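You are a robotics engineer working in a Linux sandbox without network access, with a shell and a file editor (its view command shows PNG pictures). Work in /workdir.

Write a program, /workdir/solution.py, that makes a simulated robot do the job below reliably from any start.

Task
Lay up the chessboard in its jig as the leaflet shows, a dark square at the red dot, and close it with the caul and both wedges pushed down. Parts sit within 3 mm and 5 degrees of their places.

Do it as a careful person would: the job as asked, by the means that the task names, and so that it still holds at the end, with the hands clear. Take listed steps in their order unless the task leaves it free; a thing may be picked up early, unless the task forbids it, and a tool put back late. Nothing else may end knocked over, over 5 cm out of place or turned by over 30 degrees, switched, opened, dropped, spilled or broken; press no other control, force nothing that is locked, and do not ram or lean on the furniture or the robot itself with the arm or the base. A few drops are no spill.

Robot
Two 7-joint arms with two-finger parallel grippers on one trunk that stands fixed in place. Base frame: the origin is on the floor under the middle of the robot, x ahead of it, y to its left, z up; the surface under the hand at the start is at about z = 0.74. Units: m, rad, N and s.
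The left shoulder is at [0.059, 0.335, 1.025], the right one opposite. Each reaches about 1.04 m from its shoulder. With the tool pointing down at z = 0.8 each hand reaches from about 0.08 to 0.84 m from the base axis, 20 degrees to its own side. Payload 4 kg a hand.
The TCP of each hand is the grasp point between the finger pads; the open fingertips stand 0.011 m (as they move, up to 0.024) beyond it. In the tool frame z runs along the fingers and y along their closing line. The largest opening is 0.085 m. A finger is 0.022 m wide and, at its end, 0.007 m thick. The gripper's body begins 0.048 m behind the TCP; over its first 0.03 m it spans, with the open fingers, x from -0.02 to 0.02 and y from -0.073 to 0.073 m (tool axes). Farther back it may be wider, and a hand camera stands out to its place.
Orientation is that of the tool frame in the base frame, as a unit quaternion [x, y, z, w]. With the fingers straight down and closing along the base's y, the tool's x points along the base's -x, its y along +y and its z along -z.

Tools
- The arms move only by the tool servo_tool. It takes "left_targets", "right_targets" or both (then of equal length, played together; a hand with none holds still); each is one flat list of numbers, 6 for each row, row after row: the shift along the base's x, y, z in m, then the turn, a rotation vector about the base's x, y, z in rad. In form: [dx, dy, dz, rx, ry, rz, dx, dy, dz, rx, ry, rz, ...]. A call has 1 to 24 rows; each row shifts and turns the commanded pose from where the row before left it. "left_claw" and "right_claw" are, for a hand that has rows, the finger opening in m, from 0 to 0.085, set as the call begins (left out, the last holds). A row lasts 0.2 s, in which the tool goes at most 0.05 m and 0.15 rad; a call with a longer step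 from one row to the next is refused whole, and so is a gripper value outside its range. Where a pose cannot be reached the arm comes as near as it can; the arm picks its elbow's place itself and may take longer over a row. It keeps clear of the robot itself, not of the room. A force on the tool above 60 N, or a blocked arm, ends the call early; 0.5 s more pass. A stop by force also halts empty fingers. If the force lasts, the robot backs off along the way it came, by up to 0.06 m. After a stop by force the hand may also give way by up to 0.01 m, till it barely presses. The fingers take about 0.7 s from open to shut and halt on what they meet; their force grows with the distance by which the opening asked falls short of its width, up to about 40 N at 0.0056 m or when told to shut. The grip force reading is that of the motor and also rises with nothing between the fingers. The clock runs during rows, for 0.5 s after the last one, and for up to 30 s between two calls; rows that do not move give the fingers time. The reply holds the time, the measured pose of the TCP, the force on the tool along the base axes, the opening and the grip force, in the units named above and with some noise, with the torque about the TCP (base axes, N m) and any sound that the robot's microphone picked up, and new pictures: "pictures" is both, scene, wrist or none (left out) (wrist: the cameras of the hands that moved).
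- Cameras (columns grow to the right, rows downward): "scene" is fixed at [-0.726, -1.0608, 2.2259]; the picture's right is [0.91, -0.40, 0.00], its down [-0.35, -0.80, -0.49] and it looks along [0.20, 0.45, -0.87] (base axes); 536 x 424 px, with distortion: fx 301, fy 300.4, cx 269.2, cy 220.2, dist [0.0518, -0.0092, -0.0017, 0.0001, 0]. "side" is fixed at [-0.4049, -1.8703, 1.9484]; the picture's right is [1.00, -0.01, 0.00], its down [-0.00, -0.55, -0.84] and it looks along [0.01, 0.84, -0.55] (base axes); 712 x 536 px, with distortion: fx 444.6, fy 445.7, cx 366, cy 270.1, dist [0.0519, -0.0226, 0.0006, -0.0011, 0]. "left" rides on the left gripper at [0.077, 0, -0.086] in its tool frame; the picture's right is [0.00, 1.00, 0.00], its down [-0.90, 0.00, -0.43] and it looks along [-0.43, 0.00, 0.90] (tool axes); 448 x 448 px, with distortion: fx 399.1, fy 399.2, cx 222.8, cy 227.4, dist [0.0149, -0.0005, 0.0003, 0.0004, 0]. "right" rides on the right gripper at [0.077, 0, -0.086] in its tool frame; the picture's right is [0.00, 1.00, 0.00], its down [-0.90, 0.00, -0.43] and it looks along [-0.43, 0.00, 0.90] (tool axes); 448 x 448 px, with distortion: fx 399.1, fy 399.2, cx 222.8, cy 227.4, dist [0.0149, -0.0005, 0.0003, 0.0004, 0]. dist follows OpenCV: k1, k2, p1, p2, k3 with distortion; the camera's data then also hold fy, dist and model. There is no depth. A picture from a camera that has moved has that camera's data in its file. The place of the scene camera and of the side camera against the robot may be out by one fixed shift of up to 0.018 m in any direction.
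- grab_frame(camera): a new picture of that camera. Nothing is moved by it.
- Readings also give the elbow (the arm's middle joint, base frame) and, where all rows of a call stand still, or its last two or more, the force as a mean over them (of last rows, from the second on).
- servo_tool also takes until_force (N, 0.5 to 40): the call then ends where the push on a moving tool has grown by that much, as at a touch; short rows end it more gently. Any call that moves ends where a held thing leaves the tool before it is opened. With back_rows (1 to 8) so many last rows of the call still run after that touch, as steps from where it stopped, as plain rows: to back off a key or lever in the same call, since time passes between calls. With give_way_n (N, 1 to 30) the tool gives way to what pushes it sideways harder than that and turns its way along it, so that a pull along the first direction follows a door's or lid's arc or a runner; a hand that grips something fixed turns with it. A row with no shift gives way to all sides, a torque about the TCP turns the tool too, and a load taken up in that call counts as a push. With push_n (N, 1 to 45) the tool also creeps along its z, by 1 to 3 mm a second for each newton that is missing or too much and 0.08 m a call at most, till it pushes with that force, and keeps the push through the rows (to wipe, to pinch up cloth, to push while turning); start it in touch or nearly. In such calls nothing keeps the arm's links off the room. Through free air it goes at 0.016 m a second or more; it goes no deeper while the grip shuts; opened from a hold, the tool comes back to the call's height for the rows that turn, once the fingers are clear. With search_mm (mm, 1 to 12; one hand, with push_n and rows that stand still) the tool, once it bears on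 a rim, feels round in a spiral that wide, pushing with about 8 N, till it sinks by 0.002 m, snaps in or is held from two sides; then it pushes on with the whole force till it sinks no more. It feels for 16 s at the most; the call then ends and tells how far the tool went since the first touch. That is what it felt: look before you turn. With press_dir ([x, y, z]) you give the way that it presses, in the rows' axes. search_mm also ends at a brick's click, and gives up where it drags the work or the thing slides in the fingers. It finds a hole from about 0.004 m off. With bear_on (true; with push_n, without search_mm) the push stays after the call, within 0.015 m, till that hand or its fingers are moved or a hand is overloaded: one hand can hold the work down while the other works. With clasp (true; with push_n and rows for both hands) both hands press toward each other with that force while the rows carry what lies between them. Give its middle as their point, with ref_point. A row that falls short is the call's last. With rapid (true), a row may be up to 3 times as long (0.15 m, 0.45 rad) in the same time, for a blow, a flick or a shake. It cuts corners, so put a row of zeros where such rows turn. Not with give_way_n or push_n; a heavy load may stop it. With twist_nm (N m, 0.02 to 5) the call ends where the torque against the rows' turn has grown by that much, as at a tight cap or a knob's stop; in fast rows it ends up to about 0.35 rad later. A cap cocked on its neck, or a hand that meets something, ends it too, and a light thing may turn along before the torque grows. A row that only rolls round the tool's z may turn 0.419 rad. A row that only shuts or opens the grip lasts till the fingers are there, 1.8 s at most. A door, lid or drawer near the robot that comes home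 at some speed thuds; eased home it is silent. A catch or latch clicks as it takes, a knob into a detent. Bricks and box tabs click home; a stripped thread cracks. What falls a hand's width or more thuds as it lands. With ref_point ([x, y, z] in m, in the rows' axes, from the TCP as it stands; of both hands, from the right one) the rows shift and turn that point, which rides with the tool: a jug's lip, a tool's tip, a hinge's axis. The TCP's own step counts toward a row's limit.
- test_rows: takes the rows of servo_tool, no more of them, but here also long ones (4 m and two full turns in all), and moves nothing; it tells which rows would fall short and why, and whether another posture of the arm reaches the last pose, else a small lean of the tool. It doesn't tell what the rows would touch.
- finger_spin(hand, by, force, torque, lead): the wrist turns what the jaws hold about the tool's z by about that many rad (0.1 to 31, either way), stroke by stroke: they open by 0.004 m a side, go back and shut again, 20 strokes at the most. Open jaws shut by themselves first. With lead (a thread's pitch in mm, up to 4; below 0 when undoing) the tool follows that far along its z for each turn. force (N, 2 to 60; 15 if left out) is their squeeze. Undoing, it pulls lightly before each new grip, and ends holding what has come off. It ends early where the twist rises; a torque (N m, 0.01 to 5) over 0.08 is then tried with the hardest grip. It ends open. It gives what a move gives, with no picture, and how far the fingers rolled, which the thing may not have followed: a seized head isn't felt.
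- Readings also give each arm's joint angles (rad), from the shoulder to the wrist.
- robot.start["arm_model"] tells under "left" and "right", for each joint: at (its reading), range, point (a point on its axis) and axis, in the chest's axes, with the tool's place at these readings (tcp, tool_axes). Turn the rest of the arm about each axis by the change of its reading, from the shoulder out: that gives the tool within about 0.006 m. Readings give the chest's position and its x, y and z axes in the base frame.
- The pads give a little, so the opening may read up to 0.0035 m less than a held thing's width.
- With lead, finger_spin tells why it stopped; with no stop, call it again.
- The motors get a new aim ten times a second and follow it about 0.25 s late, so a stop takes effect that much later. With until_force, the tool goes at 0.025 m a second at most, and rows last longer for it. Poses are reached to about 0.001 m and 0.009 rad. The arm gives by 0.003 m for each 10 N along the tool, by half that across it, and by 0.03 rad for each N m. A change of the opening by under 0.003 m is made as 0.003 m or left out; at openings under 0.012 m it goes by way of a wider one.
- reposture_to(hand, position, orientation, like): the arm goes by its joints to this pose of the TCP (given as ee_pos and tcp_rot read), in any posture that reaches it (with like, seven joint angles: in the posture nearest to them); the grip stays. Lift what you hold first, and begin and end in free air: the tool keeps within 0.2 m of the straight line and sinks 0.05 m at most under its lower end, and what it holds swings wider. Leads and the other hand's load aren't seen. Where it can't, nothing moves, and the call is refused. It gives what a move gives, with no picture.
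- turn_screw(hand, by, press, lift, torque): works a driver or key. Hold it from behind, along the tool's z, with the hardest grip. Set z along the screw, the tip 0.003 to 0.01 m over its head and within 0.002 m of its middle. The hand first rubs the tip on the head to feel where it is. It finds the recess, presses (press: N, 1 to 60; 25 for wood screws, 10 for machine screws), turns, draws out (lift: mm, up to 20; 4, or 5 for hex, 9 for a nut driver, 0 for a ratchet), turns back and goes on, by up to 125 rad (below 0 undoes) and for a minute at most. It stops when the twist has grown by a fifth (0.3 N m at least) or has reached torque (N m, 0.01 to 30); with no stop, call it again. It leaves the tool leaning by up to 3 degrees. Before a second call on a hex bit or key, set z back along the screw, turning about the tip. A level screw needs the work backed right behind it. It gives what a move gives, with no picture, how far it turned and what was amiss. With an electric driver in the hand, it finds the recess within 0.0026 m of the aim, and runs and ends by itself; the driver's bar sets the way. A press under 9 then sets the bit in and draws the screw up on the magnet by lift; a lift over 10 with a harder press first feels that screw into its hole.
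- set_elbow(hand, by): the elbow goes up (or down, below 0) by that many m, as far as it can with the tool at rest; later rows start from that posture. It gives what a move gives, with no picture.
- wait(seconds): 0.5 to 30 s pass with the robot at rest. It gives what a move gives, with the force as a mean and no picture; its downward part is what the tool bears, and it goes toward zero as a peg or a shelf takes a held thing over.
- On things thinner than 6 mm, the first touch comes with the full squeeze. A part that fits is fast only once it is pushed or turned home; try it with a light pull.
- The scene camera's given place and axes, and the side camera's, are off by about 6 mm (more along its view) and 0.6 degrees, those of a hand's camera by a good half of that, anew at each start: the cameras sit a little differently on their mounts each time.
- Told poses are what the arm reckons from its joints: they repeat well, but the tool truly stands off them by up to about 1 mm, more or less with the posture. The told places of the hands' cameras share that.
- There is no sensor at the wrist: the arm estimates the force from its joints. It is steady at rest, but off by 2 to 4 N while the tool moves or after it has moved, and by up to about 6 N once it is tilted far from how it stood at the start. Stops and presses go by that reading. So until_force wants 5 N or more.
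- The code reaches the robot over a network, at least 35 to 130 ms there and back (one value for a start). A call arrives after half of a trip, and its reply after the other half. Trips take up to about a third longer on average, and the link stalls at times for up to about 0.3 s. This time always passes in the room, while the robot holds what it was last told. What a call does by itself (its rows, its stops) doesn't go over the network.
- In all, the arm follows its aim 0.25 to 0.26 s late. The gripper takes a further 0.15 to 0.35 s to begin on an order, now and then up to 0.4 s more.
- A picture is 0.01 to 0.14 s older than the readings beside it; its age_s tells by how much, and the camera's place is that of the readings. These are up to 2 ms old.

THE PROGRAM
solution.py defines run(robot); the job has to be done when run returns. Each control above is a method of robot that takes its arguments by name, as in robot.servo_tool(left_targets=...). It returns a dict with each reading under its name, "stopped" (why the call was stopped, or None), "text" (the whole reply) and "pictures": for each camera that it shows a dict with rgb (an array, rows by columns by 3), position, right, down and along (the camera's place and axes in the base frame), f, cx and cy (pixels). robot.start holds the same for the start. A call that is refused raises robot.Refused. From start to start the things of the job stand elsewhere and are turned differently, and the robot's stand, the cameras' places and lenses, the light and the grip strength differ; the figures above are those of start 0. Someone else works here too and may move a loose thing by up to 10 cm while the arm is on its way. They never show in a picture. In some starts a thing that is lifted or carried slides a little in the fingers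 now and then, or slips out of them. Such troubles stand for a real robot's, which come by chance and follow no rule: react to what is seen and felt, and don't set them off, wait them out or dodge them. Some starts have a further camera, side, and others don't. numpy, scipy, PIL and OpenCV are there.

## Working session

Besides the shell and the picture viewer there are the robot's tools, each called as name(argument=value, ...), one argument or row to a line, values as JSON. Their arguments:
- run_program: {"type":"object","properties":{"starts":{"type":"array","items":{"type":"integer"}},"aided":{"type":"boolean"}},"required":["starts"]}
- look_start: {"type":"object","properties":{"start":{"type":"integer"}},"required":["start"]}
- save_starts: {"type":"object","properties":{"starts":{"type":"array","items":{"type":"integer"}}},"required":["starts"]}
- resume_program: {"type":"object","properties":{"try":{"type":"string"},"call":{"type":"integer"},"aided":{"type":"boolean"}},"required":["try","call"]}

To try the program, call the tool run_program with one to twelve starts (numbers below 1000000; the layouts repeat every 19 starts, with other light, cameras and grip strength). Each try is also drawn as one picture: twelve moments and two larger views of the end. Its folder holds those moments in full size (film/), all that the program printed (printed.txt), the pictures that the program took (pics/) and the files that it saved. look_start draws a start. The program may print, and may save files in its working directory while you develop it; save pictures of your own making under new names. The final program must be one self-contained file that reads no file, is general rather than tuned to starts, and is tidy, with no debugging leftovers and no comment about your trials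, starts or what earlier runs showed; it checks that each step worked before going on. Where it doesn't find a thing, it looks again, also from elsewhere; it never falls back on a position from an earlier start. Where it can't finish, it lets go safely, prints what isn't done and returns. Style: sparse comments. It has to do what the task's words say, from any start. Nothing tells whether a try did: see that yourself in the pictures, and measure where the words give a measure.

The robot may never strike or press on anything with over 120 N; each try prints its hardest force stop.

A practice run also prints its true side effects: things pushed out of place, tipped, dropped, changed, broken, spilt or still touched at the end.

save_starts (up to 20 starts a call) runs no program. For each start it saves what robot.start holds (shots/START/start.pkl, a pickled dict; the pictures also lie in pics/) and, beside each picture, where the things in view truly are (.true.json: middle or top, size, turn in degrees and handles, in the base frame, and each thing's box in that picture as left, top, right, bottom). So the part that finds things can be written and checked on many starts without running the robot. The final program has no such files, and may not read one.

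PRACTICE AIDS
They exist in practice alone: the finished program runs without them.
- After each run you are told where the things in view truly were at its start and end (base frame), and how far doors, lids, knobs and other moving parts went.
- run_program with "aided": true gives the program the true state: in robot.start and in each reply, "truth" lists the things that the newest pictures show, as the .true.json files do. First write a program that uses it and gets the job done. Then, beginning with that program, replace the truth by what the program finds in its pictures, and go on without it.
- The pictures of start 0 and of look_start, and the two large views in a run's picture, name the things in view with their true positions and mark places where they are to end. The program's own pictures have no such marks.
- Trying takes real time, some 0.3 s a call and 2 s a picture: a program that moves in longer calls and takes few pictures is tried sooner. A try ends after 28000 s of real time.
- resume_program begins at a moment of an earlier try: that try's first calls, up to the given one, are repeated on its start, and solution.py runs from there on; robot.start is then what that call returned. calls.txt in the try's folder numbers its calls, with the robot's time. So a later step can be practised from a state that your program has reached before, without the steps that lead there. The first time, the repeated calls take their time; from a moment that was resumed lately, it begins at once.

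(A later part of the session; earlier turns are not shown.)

run_program(
  starts=[7,8,9,10],
  aided=true,
)

```text
start 7: the program ran to its end; ended at 1731 s after 674 calls; force stops 0; side effects: none; picture: runs/016_start7/film.png
truly, at the start (base frame, m): checkered strip middle [0.668, 0.105, 0.749], turned 91.0 degrees; checkered strip middle [0.63, 0.153, 0.749], turned -93.0 degrees; checkered strip middle [0.685, 0.236, 0.749], turned 92.0 degrees; checkered strip middle [0.75, 0.415, 0.749], turned -94.0 degrees; checkered strip middle [0.512, -0.291, 0.749], turned 82.0 degrees; checkered strip middle [0.76, -0.378, 0.749], turned -94.0 degrees; checkered strip middle [0.571, -0.595, 0.749], turned -81.0 degrees; checkered strip middle [0.66, -0.492, 0.749], turned -79.0 degrees; red caul middle [0.377, 0.244, 0.755], turned -95.0 degrees; cherry wedge middle [0.512, -0.393, 0.761], turned -75.0 degrees; cherry wedge middle [0.678, -0.315, 0.761], turned 97.0 degrees
truly, at the end (base frame, m): checkered strip middle [0.604, -0.094, 0.761], turned 90.0 degrees; checkered strip middle [0.605, -0.046, 0.761], turned 90.0 degrees; checkered strip middle [0.599, -0.009, 0.779], turned 89.0 degrees; checkered strip middle [0.605, -0.022, 0.761], turned -90.0 degrees; checkered strip middle [0.605, 0.026, 0.761], turned -90.0 degrees; checkered strip middle [0.605, 0.002, 0.761], turned 90.0 degrees; checkered strip middle [0.605, -0.118, 0.761], turned -90.0 degrees; checkered strip middle [0.605, -0.07, 0.761], turned -90.0 degrees; red caul middle [0.377, 0.244, 0.755], turned -95.0 degrees; cherry wedge middle [0.512, -0.393, 0.761], turned -75.0 degrees; cherry wedge middle [0.677, -0.317, 0.747], turned 90.0 degrees; pointed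 oak bar middle [0.545, 0.499, 0.749], turned 1.0 degrees; pointed oak bar middle [0.545, 0.546, 0.749], turned 5.0 degrees; pointed oak bar middle [0.545, 0.593, 0.749], turned -2.0 degrees; pointed oak bar middle [0.66, 0.499, 0.749], turned 3.0 degrees; pointed oak bar middle [0.545, 0.64, 0.749], turned 5.0 degrees
[13] SETBACK the right hand fell short
[52] SETBACK DROPPED strip
[179] SETBACK DROPPED strip
[200] SETBACK DROPPED strip
[212] SETBACK the strip has moved
[263] SETBACK DROPPED strip
[312] STAGING strip [ 0.6282 -0.2716  0.752 ] 0 False [0.45  0.    0.825]
[330] SETBACK DROPPED strip
[372] SETBACK no strip was found
[388] SETBACK no strip was found
[404] SETBACK no strip was found
[420] SETBACK no strip was found
[436] SETBACK no strip was found
[452] SETBACK no strip was found
[468] SETBACK no strip was found
[484] SETBACK no strip was found
[502] SETBACK no strip was found
[518] SETBACK no strip was found
[534] SETBACK no strip was found
[552] SETBACK no strip was found
[568] SETBACK no strip was found
[586] SETBACK no strip was found
[602] SETBACK no strip was found
[618] SETBACK no strip was found
[634] SETBACK no strip was found
[650] SETBACK no strip was found
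[668] SETBACK no strip was found
Not done: no strip was found; still to lay: strip, caul, wedge, wedge.
cpu 232 s, calls 675

start 8: the program ran to its end; ended at 1003 s after 435 calls; force stops 0; side effects: none; picture: runs/016_start8/film.png
truly, at the start (base frame, m): checkered strip middle [0.566, 0.156, 0.749], turned 80.0 degrees; checkered strip middle [0.602, 0.213, 0.749], turned -90.0 degrees; checkered strip middle [0.677, 0.258, 0.749], turned 92.0 degrees; checkered strip middle [0.598, 0.339, 0.749], turned -96.0 degrees; checkered strip middle [0.643, -0.205, 0.749], turned -74.0 degrees; checkered strip middle [0.709, -0.275, 0.749], turned -91.0 degrees; checkered strip middle [0.474, -0.325, 0.749], turned -116.0 degrees; checkered strip middle [0.676, -0.524, 0.749], turned -83.0 degrees; red caul middle [0.697, 0.454, 0.755], turned 53.0 degrees; cherry wedge middle [0.463, -0.414, 0.761], turned -94.0 degrees; cherry wedge middle [0.668, -0.376, 0.761], turned -147.0 degrees; leaflet middle [0.865, -0.005, 0.873], turned -92.0 degrees
truly, at the end (base frame, m): checkered strip middle [0.605, 0.076, 0.761], turned -90.0 degrees; checkered strip middle [0.606, -0.092, 0.761], turned 90.0 degrees; checkered strip middle [0.605, -0.068, 0.761], turned -90.0 degrees; checkered strip middle [0.605, 0.052, 0.761], turned 90.0 degrees; checkered strip middle [0.605, 0.004, 0.761], turned 90.0 degrees; checkered strip middle [0.604, -0.02, 0.761], turned -90.0 degrees; checkered strip middle [0.605, -0.044, 0.761], turned 90.0 degrees; checkered strip middle [0.605, 0.028, 0.761], turned -90.0 degrees; red caul middle [0.604, -0.112, 0.767], turned 90.0 degrees; cherry wedge middle [0.657, -0.131, 0.773], turned -90.0 degrees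; cherry wedge middle [0.554, -0.132, 0.773], turned -90.0 degrees; pointed oak bar middle [0.545, 0.549, 0.749], turned 1.0 degrees; pointed oak bar middle [0.545, 0.596, 0.749], turned 5.0 degrees; pointed oak bar middle [0.545, 0.643, 0.749], turned -2.0 degrees; pointed oak bar middle [0.66, 0.549, 0.749], turned 3.0 degrees; pointed oak bar middle [0.66, 0.596, 0.749], turned -5.0 degrees
[61] SETBACK DROPPED strip
[109] SETBACK DROPPED strip
[130] SETBACK DROPPED strip
[176] SETBACK DROPPED strip
[249] SETBACK DROPPED strip
cpu 105 s, calls 436

start 9: the program ran to its end; ended at 1710 s after 617 calls; force stops 0; side effects: none; picture: runs/016_start9/film.png
truly, at the start (base frame, m): checkered strip middle [0.632, 0.095, 0.749], turned -86.0 degrees; checkered strip middle [0.631, 0.152, 0.749], turned 96.0 degrees; checkered strip middle [0.608, 0.221, 0.749], turned 80.0 degrees; checkered strip middle [0.647, 0.314, 0.749], turned -88.0 degrees; checkered strip middle [0.7, -0.281, 0.749], turned 91.0 degrees; checkered strip middle [0.617, -0.332, 0.749], turned 94.0 degrees; checkered strip middle [0.45, -0.436, 0.749], turned 63.0 degrees; checkered strip middle [0.874, -0.46, 0.749], turned 21.0 degrees; red caul middle [0.72, 0.39, 0.755], turned 82.0 degrees; cherry wedge middle [0.545, -0.598, 0.761], turned 1.0 degrees; cherry wedge middle [0.663, -0.541, 0.761], turned 79.0 degrees
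truly, at the end (base frame, m): checkered strip middle [0.655, -0.094, 0.761], turned 90.0 degrees; checkered strip middle [0.627, 0.016, 0.779], turned 92.0 degrees; checkered strip middle [0.654, -0.07, 0.761], turned -90.0 degrees; checkered strip middle [0.655, 0.002, 0.761], turned 90.0 degrees; checkered strip middle [0.655, 0.026, 0.761], turned -90.0 degrees; checkered strip middle [0.656, -0.022, 0.761], turned -90.0 degrees; checkered strip middle [0.654, -0.046, 0.761], turned 90.0 degrees; checkered strip middle [0.874, -0.46, 0.749], turned 21.0 degrees; red caul middle [0.72, 0.39, 0.755], turned 82.0 degrees; cherry wedge middle [0.545, -0.598, 0.761], turned 1.0 degrees; cherry wedge middle [0.663, -0.541, 0.761], turned 79.0 degrees; pointed oak bar middle [0.595, 0.499, 0.749], turned 1.0 degrees; pointed oak bar middle [0.595, 0.546, 0.749], turned 5.0 degrees; pointed oak bar middle [0.595, 0.593, 0.749], turned -2.0 degrees; pointed oak bar middle [0.595, 0.64, 0.749], turned 5.0 degrees; pointed oak bar middle [0.71, 0.499, 0.749], turned 3.0 degrees
[25] SETBACK the strip has moved
[128] SETBACK DROPPED strip
[204] SETBACK DROPPED strip
[246] SETBACK no way to take the strip was found
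[261] SETBACK no way to take the strip was found
[277] SETBACK no way to take the strip was found
[293] SETBACK no way to take the strip was found
[309] SETBACK no way to take the strip was found
[327] SETBACK no way to take the strip was found
[343] SETBACK no way to take the strip was found
[359] SETBACK no way to take the strip was found
[377] SETBACK no way to take the strip was found
[393] SETBACK no way to take the strip was found
[409] SETBACK no way to take the strip was found
[427] SETBACK no way to take the strip was found
[445] SETBACK no way to take the strip was found
[461] SETBACK no way to take the strip was found
[477] SETBACK no way to take the strip was found
[495] SETBACK no way to take the strip was found
[511] SETBACK no way to take the strip was found
[529] SETBACK no way to take the strip was found
[545] SETBACK no way to take the strip was found
[561] SETBACK no way to take the strip was found
[577] SETBACK no way to take the strip was found
[595] SETBACK no way to take the strip was found
[611] SETBACK no way to take the strip was found
Not done: no way to take the strip was found; still to lay: strip, strip, caul, wedge, wedge.
cpu 346 s, calls 618

start 10: the program ran to its end; ended at 1665 s after 634 calls; force stops 0; side effects: none; picture: runs/016_start10/film.png
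truly, at the start (base frame, m): checkered strip middle [0.559, 0.103, 0.749], turned -81.0 degrees; checkered strip middle [0.616, 0.166, 0.749], turned -93.0 degrees; checkered strip middle [0.59, 0.217, 0.749], turned 89.0 degrees; checkered strip middle [0.651, 0.322, 0.749], turned -109.0 degrees; checkered strip middle [0.609, -0.274, 0.749], turned 86.0 degrees; checkered strip middle [0.582, -0.33, 0.749], turned 95.0 degrees; checkered strip middle [0.582, -0.393, 0.749], turned -93.0 degrees; checkered strip middle [0.601, -0.438, 0.749], turned -90.0 degrees; red caul middle [0.478, 0.399, 0.755], turned 85.0 degrees; cherry wedge middle [0.563, -0.536, 0.761], turned 164.0 degrees; cherry wedge middle [0.673, -0.485, 0.761], turned -152.0 degrees
truly, at the end (base frame, m): checkered strip middle [0.606, -0.046, 0.761], turned 90.0 degrees; checkered strip middle [0.586, -0.058, 0.779], turned 144.0 degrees; checkered strip middle [0.605, -0.022, 0.761], turned -90.0 degrees; checkered strip middle [0.605, -0.118, 0.761], turned -90.0 degrees; checkered strip middle [0.605, 0.002, 0.761], turned 90.0 degrees; checkered strip middle [0.605, 0.026, 0.761], turned -90.0 degrees; checkered strip middle [0.605, -0.07, 0.761], turned -90.0 degrees; checkered strip middle [0.605, -0.094, 0.761], turned 90.0 degrees; red caul middle [0.478, 0.399, 0.755], turned 85.0 degrees; cherry wedge middle [0.563, -0.536, 0.761], turned 164.0 degrees; cherry wedge middle [0.673, -0.485, 0.761], turned -152.0 degrees; pointed oak bar middle [0.545, 0.499, 0.749], turned 1.0 degrees; pointed oak bar middle [0.545, 0.546, 0.749], turned 5.0 degrees; pointed oak bar middle [0.545, 0.593, 0.749], turned -2.0 degrees; pointed oak bar middle [0.66, 0.499, 0.749], turned 3.0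 degrees; pointed oak bar middle [0.545, 0.64, 0.749], turned 5.0 degrees
[118] SETBACK DROPPED strip
[190] SETBACK DROPPED strip
[200] SETBACK the strip is not as it was
[267] SETBACK DROPPED strip
[282] SETBACK no strip was found
[298] SETBACK no strip was found
[314] SETBACK no strip was found
[330] SETBACK no strip was found
[348] SETBACK no strip was found
[364] SETBACK no strip was found
[380] SETBACK no strip was found
[396] SETBACK no strip was found
[412] SETBACK no strip was found
[430] SETBACK no strip was found
[448] SETBACK no strip was found
[464] SETBACK no strip was found
[480] SETBACK no strip was found
[496] SETBACK no strip was found
[512] SETBACK no strip was found
[530] SETBACK no strip was found
[546] SETBACK no strip was found
[562] SETBACK no strip was found
[578] SETBACK no strip was found
[594] SETBACK no strip was found
[612] SETBACK no strip was found
[628] SETBACK no strip was found
Not done: no strip was found; still to lay: strip, caul, wedge, wedge.
cpu 221 s, calls 635
```

```bash
cd /workdir; ls; ls dev runs | head -120; wc -l src/*.py; cat src/a_geom.py
```

```text
dev
pics
runs
shots
solution.py
src
start0
view
dev:
base.py
build.py
cols.py
colstat.py
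cs2.py
ed.py
fitjig.py
fitjig2.py
fix.pkl
layouts.py
lib.py
mont.py
pics.py
said.sh
slides.py
t10.py
t11.py
t2.py
t3.py
t4.py
t5.py
t6.py
t7.py
t8.py
t9.py
t_sight.py
tail.py
tile.py
tr.py
tri.py
x_cal.py
x_drop.py
x_survey.py

runs:
002_start0
004_start0
005_start0
006_start13
007_start19
007_start20
007_start21
007_start22
007_start23
007_start24
007_start25
007_start26
007_start27
007_start28
008_start29
008_start30
008_start31
008_start32
008_start33
008_start34
008_start35
008_start36
008_start37
009_start30
009_start33
009_start34
009_start38
009_start50
010_start0
011_start0
012_start0
013_start0
014_start0
015_start1
015_start2
015_start3
015_start4
015_start5
015_start6
016_start10
016_start7
016_start8
016_start9
  207 src/a_geom.py
  197 src/b_view.py
  319 src/c_find.py
  197 src/d_arm.py
  210 src/e_plan.py
  340 src/f_job.py
 1470 total
"""Lay up a chessboard in its jig: eight strips, the caul, two wedges."""
import collections
import functools
import itertools

import cv2
import numpy as np
from scipy.spatial.transform import Rotation

MM = 0.001
DEG = np.pi / 180
X, Y, Z = np.eye(3)


# ---------------------------------------------------------------- poses and shapes

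def pose(at=(0, 0, 0), turn=(0, 0, 0)):
    T = np.eye(4)
    T[:3, :3] = cv2.Rodrigues(np.array(turn, float))[0]
    T[:3, 3] = at
    return T


def inverse(T):
    out = np.eye(4)
    out[:3, :3] = T[:3, :3].T
    out[:3, 3] = -T[:3, 3] @ T[:3, :3]
    return out


def apply(T, points):
    return np.asarray(points) @ T[:3, :3].T + T[:3, 3]


def shifted(T, by):
    return pose(by) @ T


def turned(T, turn):
    """Turn about the base's axes through the pose's own origin."""
    out = pose(turn=turn) @ T
    out[:3, 3] = T[:3, 3]
    return out


def turn_between(A, B):
    return Rotation.from_matrix(B[:3, :3] @ A[:3, :3].T).as_rotvec()


def norm(v):
    return np.linalg.norm(v, axis=-1)


def unit(v):
    return v / np.maximum(norm(v), 1e-12)[..., None]


def heading(v):
    return np.arctan2(v[1], v[0])


def wrap(angle):
    return (angle + np.pi) % (2 * np.pi) - np.pi


def block(x, y, z, low_y=None):
    """Corners of a box given in mm; low_y gives other y limits at the first z."""
    ys = (low_y or y, y)
    return MM * np.array([[x[i], ys[k][j], z[k]] for i, j, k in itertools.product((0, 1), repeat=3)])


FACES = np.array([[0, 1, 3, 2], [4, 5, 7, 6], [0, 1, 5, 4], [2, 3, 7, 6], [0, 2, 6, 4], [1, 3, 7, 5]])
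EDGES = np.array([(a, a + b) for a in range(8) for b in (1, 2, 4) if not a & b])
TABLE, LIGHT, DARK, RED, CHERRY, PLY, OAK, PAPER, HAND = range(9)


class Shape:
    """A union of convex six-sided blocks, each with its material."""

    def __init__(self, blocks, paints, lines=()):
        self.corners = np.array(blocks)
        self.paints = np.broadcast_to(paints, len(blocks))
        quads = self.corners[:, FACES]
        normals = unit(np.cross(quads[:, :, 2] - quads[:, :, 0], quads[:, :, 3] - quads[:, :, 1]))
        middles = quads.mean(2)
        self.middles = self.corners.mean(1)
        self.normals = normals * np.sign(((middles - self.middles[:, None]) * normals).sum(-1))[..., None]
        self.offsets = (self.normals * middles).sum(-1)
        self.radii = norm(self.corners - self.middles[:, None]).max(1)
        self.half = np.abs(self.corners).max((0, 1))
        self.lines = np.array([*self.corners[:, EDGES].reshape(-1, 2, 3), *lines])


class Thing:
    def __init__(self, kind, T, shape=None):
        self.kind, self.T, self.shape = kind, T, shape or SHAPES[kind]

    def at(self, T):
        return Thing(self.kind, T, self.shape)

    @property
    def middle(self):
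        return self.T[:3, 3]

    @property
    def corners(self):
        return apply(self.T, self.shape.corners)

    @property
    def normals(self):
        return self.shape.normals @ self.T[:3, :3].T

    def lattice(self, share=1.0):
        """Points spread evenly through a one-block thing."""
        weights = [np.stack([0.5 - t, 0.5 + t], -1) for t in (np.linspace(-0.5, 0.5, n) * share for n in (13, 3, 3))]
        return np.einsum('ai,bj,ck,ijkx->abcx', *weights, self.corners[0].reshape(2, 2, 2, 3)).reshape(-1, 3)


SQUARE = 24 * MM
PLATE = 12 * MM
RED_DOT = MM * np.array([-106, 9, 22.2])


def strip_shape():
    """The strip runs along x with its dark end at -x."""
    ring = [(-12, -9), (12, -9), (12, 9), (-12, 9)]
    joints = [MM * np.array([(x, *ring[i]), (x, *ring[i - 1])]) for x in range(-72, 73, 24) for i in range(4)]
    return Shape([block((-96, 96), (-12, 12), (-9, 9))], LIGHT, joints)


def jig_shape():
    """The origin is on the table under the middle of the fence's inner face; the pockets lie at -y."""
    low, high = (12, 22.2), (12, 31.3)
    blocks = [block((-118, 118), (-258, 22), (0, 12)), block((-114.8, 114.8), (0, 18), low)]
    for side in (-1, 1):
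        x = side * 52
        blocks += [block((side * 96.8, side * 114.8), (-206.9, 0), low),
                   block((x - 15.9, x + 15.9), (-256.2, -226.6), high, (-256.2, -223.5)),
                   block((x - 21.9, x - 15.9), (-256.2, -213.1), high), block((x + 15.9, x + 21.9), (-256.2, -213.1), high)]
    return Shape(blocks, [PLY] + [OAK] * 9)


def finger_reach(opening):
    """How far the fingertips stand beyond the TCP."""
    return np.sqrt(0.0575 ** 2 - (opening / 2 - 0.0055) ** 2) - 0.033


@functools.lru_cache(maxsize=200)
def hand_shape(opening):
    tip, w = finger_reach(opening) / MM, opening / 2 / MM
    blocks = []
    for s in (-1, 1):
        blocks += [block((-11, 11), (s * w, s * (w + 7)), (tip - 38, tip)),
                   block((-9, 9), (s * w, s * (w + 13.4)), (tip - 38, tip - 5.5)),
                   block((-18, 18), (s * w, s * (w + 22)), (-48, tip - 36), (s * min(w, 12), s * min(w + 46, 73)))]
    blocks += [block((-20, 20), (-73, 73), (-110, -48)), block((-56, 42), (-42, 42), (-150, -72)),
               block((40, 101), (-17, 17), (-115, -77)), block((-48, 88), (-48, 48), (-330, -135))]
    return Shape(blocks, HAND)


SHAPES = {
    'strip': strip_shape(),
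    'caul': Shape([block((-96, 96), (-8, 8), (-15, 15))], RED),
    'wedge': Shape([block((-15, 15), (-10.3, 10.3), (-21, 21), (-3.1, 10.3))], CHERRY),
    'jig': jig_shape(),
    'table': Shape([block((-3000, 3000), (-3000, 3000), (-40, 0))], TABLE),
    'leaflet': Shape([block((-210, 210), (125, 128), (0, 265), (0, 193))], PAPER),
    'foot': Shape([block((-210, 210), (1.5, 13.5), (0, 1)), block((-225, 225), (-16.5, -1.5), (0, 1))], [PAPER, TABLE]),
}


def clearance(movers, obstacles):
    """A lower bound of the gap between two lists of things, from their faces."""
    def spread(a, b):
        corners, normals = (np.concatenate([getattr(t, key) for t in a]) for key in ('corners', 'normals'))
        own = (normals @ corners.transpose(0, 2, 1)).max(-1)
        other = np.concatenate([t.corners for t in b])
        reach = (normals.reshape(-1, 3) @ other.reshape(-1, 3).T).reshape(len(own), 6, -1, 8).min(-1)
        return (reach - own[..., None]).max(1)
    return np.maximum(spread(movers, obstacles), spread(obstacles, movers).T).min()


def cast(origin, rays, things):
    """Distance, owner, material and upward slope of the first face along each unit ray."""
    depth = np.full(len(rays), np.inf)
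    owner, paint, up = np.full(len(rays), -1), np.full(len(rays), HAND), np.ones(len(rays))
    for index, thing in enumerate(things):
        shape = thing.shape
        start, ways = apply(inverse(thing.T), origin), rays @ thing.T[:3, :3]
        for k in range(6 if thing.kind == 'hand' else len(shape.corners)):
            to = shape.middles[k] - start
            near = np.flatnonzero(to @ to - (ways @ to) ** 2 < shape.radii[k] ** 2)
            if not len(near):
                continue
            slope = ways[near] @ shape.normals[k].T
            t = (shape.offsets[k] - shape.normals[k] @ start) / np.where(slope == 0, 1e-12, slope)
            enter = np.where(slope < 0, t, -np.inf)
            face, first = enter.argmax(1), enter.max(1)
            hit = (first > 0) & (first < np.where(slope >= 0, t, np.inf).min(1)) & (first < depth[near])
            near = near[hit]
            depth[near], owner[near], paint[near] = first[hit], index, shape.paints[k]
            up[near] = thing.normals[k, face[hit], 2]
            if thing.kind == 'strip':
                square = np.clip((start[0] + ways[near, 0] * first[hit]) // SQUARE, -4, 3)
                paint[near] = np.where(square % 2, LIGHT, DARK)
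    return depth, owner, paint, up
```

```bash
cd /workdir; cat src/b_view.py
```

```text
# ---------------------------------------------------------------- pictures

# Log green, log red/green and log blue/green of each material's top face, against the table's.
COLOURS = np.array([[0, 0, 0], [.68, .23, -.04], [-.32, .44, -.03], [-.55, 1.12, -.16], [-.05, .63, -.26],
                    [.64, .26, -.09], [.42, .38, -.31], [.62, .17, .08], [-1.1, .16, .03]])
SHADE = np.array([-.55, .01, -.06])


def expected_colour(paint, up):
    return COLOURS[paint] + SHADE * (1 - np.clip(up, 0, 1))[..., None]


def mismatch(colour, expected):
    """0 where a colour is as expected, up to 1; shadows are forgiven more than highlights."""
    d = colour - expected
    hue = (d[..., 1] / (0.09 + 0.14 * expected[..., 1])) ** 2 + (d[..., 2] / 0.15) ** 2
    square = (d[..., 0] / np.where(d[..., 0] > 0, 0.55, 1.4)) ** 2 + hue / np.where(expected[..., 1] > 0.9, 3, 1)
    return np.clip(square * 1.25 - 0.25, 0, 1)


def linear(colour):
    """Brightness (weighted down) and two colour differences: the space in which edges are located."""
    green = np.exp(colour[..., :1])
    return green * np.concatenate([np.full_like(green, 0.4), np.exp(colour[..., 1:]) - 1], -1)


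def log_colour(rgb):
    r, g, b = np.log(cv2.GaussianBlur(rgb.astype(np.float32), (0, 0), 0.7) + 4).transpose(2, 0, 1)
    return np.dstack([g, r - g, b - g])


class Camera:
    """What is learnt of a hand's camera: its colour cast and the error of its mount."""

    def __init__(self):
        self.cast = None
        self.error = np.eye(4)

    def balance(self, colour):
        if self.cast is None:
            green = colour[(colour[..., 1] < -0.04) & (colour[..., 0] > np.percentile(colour[..., 0], 15))]
            self.cast = np.median(green if len(green) > 2000 else colour.reshape(-1, 3), 0)[1:]
        colour[..., 1:] -= self.cast
        few = colour[::4, ::4].reshape(-1, 3)
        levels = np.concatenate([few[norm(few[:, 1:] - COLOURS[m, 1:]) < 0.06, 0] - COLOURS[m, 0]
                                 for m in (TABLE, LIGHT, PLY)])
        colour[..., 0] -= np.median(levels if len(levels) > 100 else few[:, 0])
        return colour


class View:
    def __init__(self, picture, camera, tool, opening):
        self.camera, self.tool = camera, tool
        self.hand = Thing('hand', tool, hand_shape(opening))
        self.told = pose(picture['position'])
        self.told[:3, :3] = Rotation.from_matrix(np.array([picture[k] for k in ('right', 'down', 'along')]).T).as_matrix()
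        self.focal = np.array([picture['f'], picture.get('fy', picture['f'])])
        self.centre = np.array([picture['cx'], picture['cy']])
        K = np.diag([*self.focal, 1.0])
        K[:2, 2] = self.centre
        rgb = np.ascontiguousarray(picture['rgb'])
        self.size = np.array(rgb.shape[1::-1])
        maps = cv2.initUndistortRectifyMap(K, np.array(picture.get('dist', [0.0] * 5), float), None, K,
                                           rgb.shape[1::-1], cv2.CV_32FC1)
        self.colour = camera.balance(log_colour(cv2.remap(rgb, *maps, cv2.INTER_CUBIC, borderMode=cv2.BORDER_REPLICATE)))
        self.signal = linear(self.colour)

    @property
    def T(self):
        return self.told @ self.camera.error

    def project(self, points):
        local = apply(inverse(self.T), points)
        return local[..., :2] / np.maximum(local[..., 2:], 0.01) * self.focal + self.centre

    def rays(self, pixels):
        flat = (pixels - self.centre) / self.focal
        return unit(np.concatenate([flat, np.ones_like(flat[..., :1])], -1)) @ self.T[:3, :3].T

    def on_level(self, pixels, z):
        rays, origin = self.rays(pixels), self.T[:3, 3]
        return origin + rays * ((z - origin[2]) / np.minimum(rays[..., 2:], -0.05))

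    def inside(self, pixels, margin=4):
        return ((pixels > margin) & (pixels < self.size - 1 - margin)).all(-1)

    def scale(self, point):
        """Pixels to the metre near a point."""
        return self.focal[0] / max(norm(point - self.T[:3, 3]), 0.09)

    def trace(self, pixels, things):
        return cast(self.T[:3, 3], self.rays(pixels), [*things, self.hand])

    def shows(self, thing, others):
        """The share of a part that is in plain view."""
        pixels = self.project(thing.lattice(0.8))
        inside = self.inside(pixels)
        return (self.trace(pixels[inside], [thing, *others])[1] == 0).sum() / len(pixels) if inside.any() else 0.0

    def sample(self, pixels):
        column, row = np.rint(pixels).astype(int).T
        return self.colour[row, column]

    def likeness(self, paints, known):
        """At half size: how much more each pixel looks like each material than like the known things; last, whether it's shown."""
        pixels = np.dstack(np.meshgrid(*(np.arange(0.0, n, 2) for n in self.size)))
        _, owner, paint, up = (a.reshape(pixels.shape[:2]) for a in self.trace(pixels.reshape(-1, 2), known))
        colour, shown = self.colour[::2, ::2], (owner < 0) | np.isin(paint, (LIGHT, DARK, RED, CHERRY))
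        unexplained = mismatch(colour, expected_colour(paint, up))
        costs = [mismatch(colour, COLOURS[paint]) for paint in paints]
        alike = [np.where(owner < 0, 0.5 - cost, (unexplained - cost) / 2) for cost in costs]
        return (np.dstack([*alike, shown]) * shown[..., None]).astype(np.float32)

    def judge(self, thing, others):
        """Areas in pixels: where the thing would show, where it fits there, and what it explains that the others don't."""
        outline = self.project(thing.corners.reshape(-1, 3))
        low, high = np.maximum(outline.min(0), 2), np.minimum(outline.max(0), self.size - 3)
        if (high <= low).any():
            return np.zeros(3)
        step = max(1, int(np.sqrt((high - low).prod() / 3000)))
        pixels = np.dstack(np.meshgrid(*(np.arange(np.ceil(a), b, step) for a, b in zip(low, high)))).reshape(-1, 2)
        _, owner, paint, up = self.trace(pixels, [thing, *others])
        pixels, colour = pixels[owner == 0], expected_colour(paint, up)[owner == 0]
        seen = self.sample(pixels)
        cost, without = mismatch(seen, colour), mismatch(seen, expected_colour(*self.trace(pixels, others)[2:]))
        return step ** 2 * np.array([len(cost), (1 - cost).sum(), (without - cost).sum()])

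    def edge_points(self, thing, others, reach):
        """Points on the thing's visible edges, their normals in the picture and where the edges are seen."""
        ends = thing.shape.lines
        counts = np.clip(norm(ends[:, 1] - ends[:, 0]) * self.scale(thing.middle) / 5, 2, 60).astype(int)
        line = np.repeat(np.arange(len(ends)), counts)
        way = ends[line, 1] - ends[line, 0]
        points = ends[line, 0] + way * np.concatenate([(np.arange(n) + 0.7) / (n + 0.4) for n in counts])[:, None]
        world = apply(thing.T, points)
        pixels = self.project(world)
        along = unit(self.project(apply(thing.T, points + 0.01 * way)) - pixels)
        keep = self.inside(pixels)
        keep[keep] = self.trace(pixels[keep], [thing, *others])[0] > norm(world[keep] - self.T[:3, 3]) - 0.5 * MM
        points, pixels, along = points[keep], pixels[keep], along[keep]
        normal = along[:, ::-1] * [1, -1]

        beside = pixels[:, None] + np.array([-3, -1, 1, 3])[:, None] * normal[:, None]
        _, _, paint, up = self.trace(beside.reshape(-1, 2), [thing, *others])
        sides = linear(expected_colour(paint, up)).reshape(-1, 4, 3)
        step = sides[:, 2] - sides[:, 1]
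        clutter = norm(sides[:, 0] - sides[:, 1]) + norm(sides[:, 3] - sides[:, 2])
        keep = (norm(step) > 0.1) & (paint.reshape(-1, 4) != HAND).all(1)
        points, pixels, along, normal, step, clutter = (a[keep] for a in (points, pixels, along, normal, step, clutter))
        if not len(points):
            return points, normal, pixels, np.zeros(0)

        offsets = np.arange(-reach - 1.5, reach + 1.6, 0.5)
        grid = (pixels[:, None] + offsets[:, None] * normal[:, None]).astype(np.float32)
        profile = sum(cv2.remap(self.signal, grid + np.float32(t * along[:, None]), None, cv2.INTER_LINEAR,
                                borderMode=cv2.BORDER_REPLICATE) for t in (-1.5, 0, 1.5)) / 3
        profile = (profile * step[:, None]).sum(-1) / (step * step).sum(-1)[:, None]
        rise, offsets = profile[:, 4:] - profile[:, :-4], offsets[2:-2]
        mid = rise[:, 1:-1]
        peaks = (mid >= rise[:, :-2]) & (mid > rise[:, 2:])
        merit = np.where(peaks, np.minimum(mid, 0.5) / (1 + (offsets[1:-1] / reach) ** 2), 0)
        best, rows = merit.argmax(1) + 1, np.arange(len(points))
        a, b, c = rise[rows, best - 1], rise[rows, best], rise[rows, best + 1]
        shift = offsets[best] + np.clip(0.25 * (a - c) / np.minimum(a - 2 * b + c, -1e-6), -0.5, 0.5)
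        weight = (merit.max(1) > 0) * (b > 0.12) * np.clip(norm(step) / 0.3, 0, 1) / (1 + 2 * clutter / norm(step))
        return points, normal, pixels + shift[:, None] * normal, weight


def adjust(arrange, sigma, reaches):
    """Fit parameters with the prior sigma so that the edges of arrange(x) meet those in the pictures.

    arrange gives (view, thing, others) triples; each round searches as far as its reach, in mm.
    Returns the parameters and the share of edges that were met.
    """
    sigma = np.asarray(sigma, float)
    x = np.zeros(len(sigma))
    for reach in reaches:
        sights = arrange(x * sigma)
        spans = [np.clip(round(reach * MM * view.scale(thing.middle)), 2, 30) for view, thing, _ in sights]
        found = [view.edge_points(thing, others, span) for (view, thing, others), span in zip(sights, spans)]
        weight = np.concatenate([f[3] for f in found])
        span = np.repeat(spans, [len(f[3]) for f in found])

        def misfit(x):
            return np.concatenate([((view.project(apply(thing.T, points)) - seen) * normal).sum(1)
                                   for (view, thing, _), (points, normal, seen, _) in zip(arrange(x * sigma), found)])

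        x0, r0 = x, misfit(x)
        J = np.array([(misfit(x + 1e-3 * e) - r0) / 1e-3 for e in np.eye(len(x))]).T
        for share in np.geomspace(1 / 2, 1 / 6, 8):
            scale = np.maximum(span * share, 0.5)
            w = weight / (1 + ((r0 + J @ (x - x0)) / scale) ** 2) / (2 * np.minimum(scale, 1.5)) ** 2
            x = np.linalg.solve(J.T * w @ J + np.eye(len(x)), J.T * w @ (J @ x0 - r0))
    met = (np.abs(misfit(x)) < 1.5) & (weight > 0)
    return x * sigma, met.sum() / max(len(met), 10)
```

```bash
cd /workdir; cat src/c_find.py
```

```text
# ---------------------------------------------------------------- finding things

CELL = 3 * MM
WORKSPACE = np.array([[0.15, -0.9], [1.15, 0.9]])
ORDER = ['strip'] * 8 + ['caul'] + ['wedge'] * 2
SYMMETRIES = {'strip': [0 * X, np.pi * X], 'caul': [0 * X, *np.pi * np.eye(3)], 'wedge': [0 * X]}
FLAT = np.array([1, 1, 0, 0, 0, 1])


def resting(kind):
    """The ways a part can lie on a level face, the one it has in the jig first."""
    shape = SHAPES[kind]
    for face in (4, 2, 3, 0, 1, 5) if kind == 'wedge' else (4, 2):
        normal = shape.normals[0, face]
        axis = X if abs(normal[2]) > 0.99 else unit(np.cross(Z, normal))
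        yield pose(shape.offsets[0, face] * Z, axis * np.arccos(-normal[2]))


def upright(part):
    """Whether a part has the side up that it has in the jig."""
    return max((part.T @ pose(turn=flip))[2, 2] for flip in SYMMETRIES[part.kind]) > 0.7


def nudged(thing, x, frame=None):
    """The thing shifted and turned in a frame, by default the base's axes at its own origin."""
    frame = pose(thing.middle) if frame is None else frame
    return thing.at(frame @ pose(x[:3], x[3:6]) @ inverse(frame) @ thing.T)


def overhead(views, z, paints, known):
    """Cells of a level plane, how much each looks like each material, and how many views show it."""
    rims = np.concatenate([v.on_level(v.size * np.array([[0, 0], [0, 1], [1, 0], [1, 1]]), z)[:, :2] for v in views])
    low, high = np.clip([rims.min(0), rims.max(0)], *WORKSPACE)
    x, y = np.meshgrid(*(np.arange(a, b + CELL, CELL) for a, b in zip(low, high)))
    cells = np.dstack([x, y, np.full_like(x, z)])
    total = sum(cv2.remap(v.likeness(paints, known), (v.project(cells) / 2).astype(np.float32), None, cv2.INTER_LINEAR)
                for v in views)
    return cells, total[..., :-1] / np.maximum(total[..., -1:], 1), total[..., -1]


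def sightings(kind, views, z, known, headings=range(0, 360, 4)):
    """Places and headings where the view from above resembles a kind of thing, the likeliest first."""
    thing = Thing(kind, np.eye(4))
    half = int(norm(thing.shape.half[:2]) / CELL) + 4
    x, y = np.meshgrid(*[np.arange(-half, half + 1) * CELL] * 2)
    _, owner, paint, _ = cast(100 * Z, unit(np.dstack([x, y, np.full_like(x, -100)])).reshape(-1, 3), [thing])
    paints = np.unique(paint[owner == 0])
    patterns = [cv2.GaussianBlur(((paint == p) / (paint == p).sum()).reshape(x.shape).astype(np.float32), (0, 0), 0.7)
                for p in paints]
    cells, likeness, _ = overhead(views, z, paints, known)
    best, yaw = np.full(cells.shape[:2], -1.0), np.zeros(cells.shape[:2])
    for degrees in headings:
        turn = cv2.getRotationMatrix2D((half, half), -degrees, 1)
        scores = [cv2.filter2D(likeness[..., k], -1, cv2.warpAffine(pattern, turn, x.shape), borderType=cv2.BORDER_CONSTANT)
                  for k, pattern in enumerate(patterns)]
        score = np.min(scores, 0)
        yaw[score > best] = degrees * DEG
        best = np.maximum(best, score)
    peaks = (best >= cv2.dilate(best, np.ones((9, 9)))) & (best > 0.02)
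    order = np.argsort(-best[peaks])
    return list(zip(cells[peaks][order], yaw[peaks][order], best[peaks][order]))


def refit(thing, views, others, sigma, reaches, frame=None):
    """The thing moved so that its edges meet those in the views, and the share that did."""
    x, met = adjust(lambda x: [(v, nudged(thing, x, frame), others) for v in views], sigma, reaches)
    return nudged(thing, x, frame), met


def loose_by(shift, turn, freedom=FLAT):
    return np.repeat([shift, turn], 3) * np.maximum(freedom, 1e-3)


def judged(thing, views, others):
    """The shares of a thing's picture that fit it and that only it explains, and the latter's area."""
    shown, fitting, gain = sum(view.judge(thing, others) for view in views)
    return fitting / max(shown, 1), gain / max(shown, 1), gain


def fitted(guess, views, others, freedom, slides=(0, -1, 1, -2, 2, -3, 3)):
    """A part fitted to the views from a rough guess, after its merit; that is 0 if it isn't there."""
    sigma = loose_by(0.006, 0.3 if guess.kind == 'wedge' else 0.08, freedom)
    part, met = refit(guess, views, others, sigma, (10, 5, 3))
    if guess.kind != 'wedge':
        slid = [part.at(part.T @ pose(k * SQUARE * X, k * np.pi * Z)) for k in slides]
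        part, met = refit(max(slid, key=lambda t: judged(t, views, others)[2]), views, others, sigma, (10, 3, 2))
    fit, own, gain = judged(part, views, others)
    return gain * (0.3 + met) * (fit > 0.55 and own > 0.2 and met > 0.5), part


def best_views(thing, views, others, least):
    shares = [(view.shows(thing, others), view) for view in views]
    return [view for share, view in sorted(shares, key=lambda pair: -pair[0])[:3] if share > least]


def let_down(thing, others):
    """The part as it would come to rest on whatever lies under it."""
    points = thing.lattice(0.97)
    sky = thing.middle + 100 * Z
    rays = unit(points - sky)
    heights = sky[2] + rays[:, 2] * cast(sky, rays, others)[0]
    slopes = np.array(list(itertools.product(np.linspace(-0.4, 0.4, 41), repeat=2)))
    lifts = (heights - points[:, 2] - slopes @ (points - thing.middle)[:, :2].T).max(1)
    best = (lifts + 0.1 * MM * norm(slopes)).argmin()
    return nudged(thing, np.r_[lifts[best] * Z, slopes[best, 1], -slopes[best, 0], 0])


class Bench:
    """What is known of the table and the things on it."""

    def __init__(self):
        self.table = Thing('table', pose(0.74 * Z))
        self.jig = self.clutter = None
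        self.leaflets, self.loose = [], []
        self.dark_end = 0
        self.done = 0

    @property
    def level(self):
        return self.table.middle[2]

    def place(self, index):
        """The part that belongs in the jig as number index, in its place."""
        if index < 8:
            T = pose((0, -(index + 0.5) * SQUARE, PLATE + 9 * MM), (index + self.dark_end) * np.pi * Z)
        else:
            T = pose(MM * np.array([(0, -200, 27), (52, -219.3, 33), (-52, -219.3, 33)][index - 8]))
        return Thing(ORDER[index], self.jig.T @ T)

    @property
    def centre(self):
        return apply(self.jig.T, (0, -5 * SQUARE, PLATE))

    def error(self, part):
        """How far a part is from the next place: along the jig's axes in mm, and in degrees."""
        home = self.place(self.done)
        turn = min(norm(turn_between(part.T, home.T @ pose(turn=flip))) for flip in SYMMETRIES[part.kind])
        return np.r_[(part.middle - home.middle) @ self.jig.T[:3, :3] / MM, turn / DEG].round(1)

    def at_home(self, part):
        return (np.abs(self.error(part)) < (2.5, 2.5, 3, 4)).all()

    def entered(self, part):
        """Whether a part is between its walls the right way round, so that a push takes it to the next place."""
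        limits = {'strip': (3, 200, 3, 8), 'caul': (2.5, 1.8, 3, 4), 'wedge': (3, 4, 12, 10)}[part.kind]
        return (np.abs(self.error(part)) < limits).all()

    def perched(self, part):
        """Whether a part lies on something other than the table."""
        return np.sort(part.corners[0, :, 2])[:4].mean() > self.level + 3 * MM

    @property
    def laid(self):
        return [self.place(index) for index in range(self.done)]

    def things(self, *but):
        return [t for t in (self.table, self.jig, *self.leaflets, *self.loose, *self.laid) if t and t not in but]

    def find_fixtures(self, views):
        self.leaflets = []
        for at, yaw, score in sightings('foot', views, self.level, [], range(-135, -44)):
            if score > 0.06 and all(norm(at - t.middle) > 0.45 for t in self.leaflets):
                leaflet = Thing('leaflet', pose(at, yaw * Z))
                self.leaflets.append(refit(leaflet, views, [self.table], loose_by(0.01, 0.04), (15, 8))[0])
        for at, yaw, score in sightings('jig', views, self.level + PLATE, self.leaflets)[:1]:
            if score > 0.2:
                jig = Thing('jig', pose(at - PLATE * Z, yaw * Z))
                self.jig = refit(jig, views, [self.table], loose_by(0.01, 0.04), (12, 6))[0]

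    def calibrate(self, camera, views):
        """Fit a camera's mount and the jig's place to views of the jig from all sides."""
        mount, jig = camera.error, self.jig

        def arrange(x):
            camera.error = mount @ pose(x[6:9], x[9:])
            return [(view, nudged(jig, x), [self.table]) for view in views]

        x, met = adjust(arrange, np.r_[loose_by(0.005, 0.01), loose_by(0.005, 0.01, 1)], (12, 8, 5, 3, 2))
        self.jig = arrange(x)[0][1]
        return met

    def missing(self, kind):
        return ORDER[self.done:].count(kind) - sum(part.kind == kind for part in self.loose)

    def guesses(self, kind, at, yaw, view, others):
        """Poses of a part that could be behind a sighting: every way up, on the table or on something."""
        pixel = view.project(at)
        turns = np.arange(8) * np.pi / 4 if kind == 'wedge' else [0]
        for rest, turn in itertools.product(resting(kind), turns):
            seen_at = self.level + rest[2, 3] * (1 if kind == 'wedge' else 1.5)
            flat = Thing(kind, pose((*view.on_level(pixel, seen_at)[:2], self.level), (yaw + turn) * Z) @ rest)
            yield flat, FLAT
            lift = let_down(flat, others).middle[2] - flat.middle[2]
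            if lift > 2 * MM:
                parallax = view.on_level(pixel, seen_at + lift) - view.on_level(pixel, seen_at)
                yield let_down(flat.at(shifted(flat.T, parallax)), others), np.array([1, 1, 0.3, 0.3, 0.3, 1])

    def identify(self, kind, at, yaw, views, others, last=None):
        """The part that best explains a sighting, or None; last is how it lay before."""
        probe = Thing(kind, pose((*at[:2], self.level + SHAPES[kind].half[2]), yaw * Z))
        views = best_views(probe, views, others, 0.2)
        if not views:
            return None
        fits = [fitted(guess, views, others, freedom) for guess, freedom in self.guesses(kind, at, yaw, views[0], others)]
        fits = [(merit * (clearance([part], others) > -4 * MM), part) for merit, part in fits if merit]
        if last:
            merit, part = fitted(last, views, others, FLAT, slides=[0])
            fits.append((1.15 * merit, part))
        merit, part = max(fits, key=lambda pair: pair[0], default=(0, None))
        return part if merit else None

    def search(self, views):
        """Look for the parts that are unaccounted for, at the height of the table and of the board."""
        for kind, lift in itertools.product(dict.fromkeys(ORDER), (0, 0.03)):
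            if views and self.missing(kind):
                seen_at = self.level + lift + SHAPES[kind].half[2] * (1 if kind == 'wedge' else 1.5)
                for at, yaw, _ in sightings(kind, views, seen_at, self.things(self.table, self.jig))[:3 * self.missing(kind) + 2]:
                    part = self.missing(kind) and self.identify(kind, at, yaw, views, self.things())
                    if part:
                        self.loose.append(part)

    def update(self, parts, views):
        """Forget those of the parts whose places the views show to be empty."""
        for part in parts:
            showing = best_views(part, views, self.things(part), 0.5)
            if showing and judged(part, showing, self.things(part))[0] < 0.5:
                self.loose.remove(part)

    def review(self, views):
        """Count the parts as laid only up to the first that isn't seen in its place."""
        laid, self.done = self.laid, 0
        self.loose += laid
        for part in laid:
            others = self.things(part)
            showing = best_views(part, views, others, 0.15)
            if showing:
                seen, met = refit(part, showing, others, loose_by(2 * MM, 0.02), (6, 3, 2))
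                say('review', self.error(seen), round(met, 2), round(judged(seen, showing, others)[0], 2))
                if met + judged(seen, showing, others)[0] < 1.1 or not self.at_home(seen):
                    part.T = seen.T
                    break
            self.loose.remove(part)
            self.done += 1

    def take_stock(self, views):
        self.update(list(self.loose), views)
        self.search(views)

    def map_clutter(self, views):
        """Note where the table isn't seen to be bare, apart from the places of the parts."""
        cells, likeness, _ = overhead(views, self.level, [TABLE], self.things(self.table))
        sky = self.centre + 100 * Z
        parts = cast(sky, unit(cells - sky).reshape(-1, 3), self.loose)[1].reshape(cells.shape[:2]) >= 0
        clutter = np.uint8((likeness[..., 0] <= 0) & ~cv2.dilate(np.uint8(parts), np.ones((7, 7))).astype(bool))
        clutter = cv2.morphologyEx(clutter, cv2.MORPH_OPEN, np.ones((3, 3)))
        self.clutter = cells[::2, ::2][clutter[::2, ::2] > 0]

    def free_places(self, kind, side):
        """Frames on the table with room around a part, the nearest to an arm's side of the jig first."""
        half = SHAPES[kind].half[:2] + (0.05 if kind == 'wedge' else 0.025)
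        taken = np.concatenate([self.clutter, *(part.lattice() for part in self.loose)])[:, :2]
        best = self.centre[:2] + (-0.1, 0.2 * side)
        grid = np.array(list(itertools.product(np.arange(0.36, 0.75, 0.03), np.arange(-0.54, 0.55, 0.03))))
        places = [pose((*at, self.level), quarter * np.pi / 2 * Z) for at in sorted(grid, key=lambda at: norm(at - best))
                  for quarter in range(4) if (np.abs(taken - at) > np.roll(half, quarter)).any(1).all()]
        return places[:40]

    def find_dot(self, views):
        """Note at which end of the fence the red dot is; False if it isn't seen."""
        for end, side in enumerate((1, -1)):
            pixels = [view.project(apply(self.jig.T, RED_DOT * [side, 1, 1])) for view in views]
            if any(view.inside(p) and view.sample(p[None])[0, 1] > 0.75 for view, p in zip(views, pixels)):
                self.dark_end = end
                return True
        return False

    def sight_jig(self, view, *hiding):
        """Bring the jig's place into line with what this hand sees of it now."""
        jig, rest = self.jig, [self.table, *self.loose, *hiding]

        def arrange(x):
            self.jig = nudged(jig, x, pose(view.tool[:3, 3]))
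            group = [self.jig, *self.laid]
            return [(view, thing, [t for t in rest + group if t is not thing]) for thing in group[:1] + group[1:9][-2:]]

        x, met = adjust(arrange, loose_by(MM, 0.002, [1, 1, 0.2, 0, 0, 1]), (4, 2, 2))
        arrange(x * (met > 0.4))
        say('jig', (x[[0, 1, 2, 5]] * 1000).round(1), round(met, 2))

    def confirm(self, part, views):
        """Update a part and its neighbours from close views; returns the part, or None if it's gone."""
        self.update([other for other in self.loose if other is not part], views)
        self.loose.remove(part)
        found = self.identify(part.kind, part.middle, heading(part.T[:3, 0]), views, self.things(), part)
        self.loose += [found] * bool(found)
        self.search(views)
        return found

    def stays(self, part, view):
        """Whether a part is still where it was."""
        seen, met = refit(part, [view], self.things(part), loose_by(2 * MM, 0.02), (4, 2))
        say('stays', round(met, 2), round(judged(seen, [view], self.things(part))[0], 2), ((seen.middle - part.middle) * 1000).round(1))
        return met > 0.5 and judged(seen, [view], self.things(part))[0] > 0.5 and norm(seen.middle - part.middle) < 2.5 * MM

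    def in_hand(self, held, view):
        """The held part as the hand's camera shows it, in the tool's frame; None if it isn't there."""
        part, others, grip = held.at(view.tool @ held.T), self.things(), view.tool @ pose(0.02 * Z)
        sigma = np.array([2 * MM, MM, 2.5 * MM, 0.02, 0.02 if held.kind == 'wedge' else 0.08, 0.004])
        best = (0, None, 0)
        for slide, sink, swing in itertools.product((0, -0.012, 0.012), (0, 0.006), (0, -0.2, 0.2)):
            guess = nudged(part, np.array([slide, 0, sink, 0, swing, 0]), grip)
            seen, met = refit(guess, [view], others, sigma, (6, 3, 2, 1), grip)
            fit = judged(seen, [view], others)[0]
            best = max(best, (fit * met * (0.8 if slide or sink or swing else 1), seen, fit), key=lambda entry: entry[0])
            if best[0] > 0.65:
                break
        say('in hand', round(best[0], 2), round(best[2], 2), best[1] and (apply(inverse(grip), best[1].middle) - apply(inverse(grip), part.middle)).round(4) * 1000, best[1] and (turn_between(part.T, best[1].T) @ grip[:3, :3] / DEG).round(1))
        return held.at(inverse(view.tool) @ best[1].T) if best[0] > 0.3 else None
```

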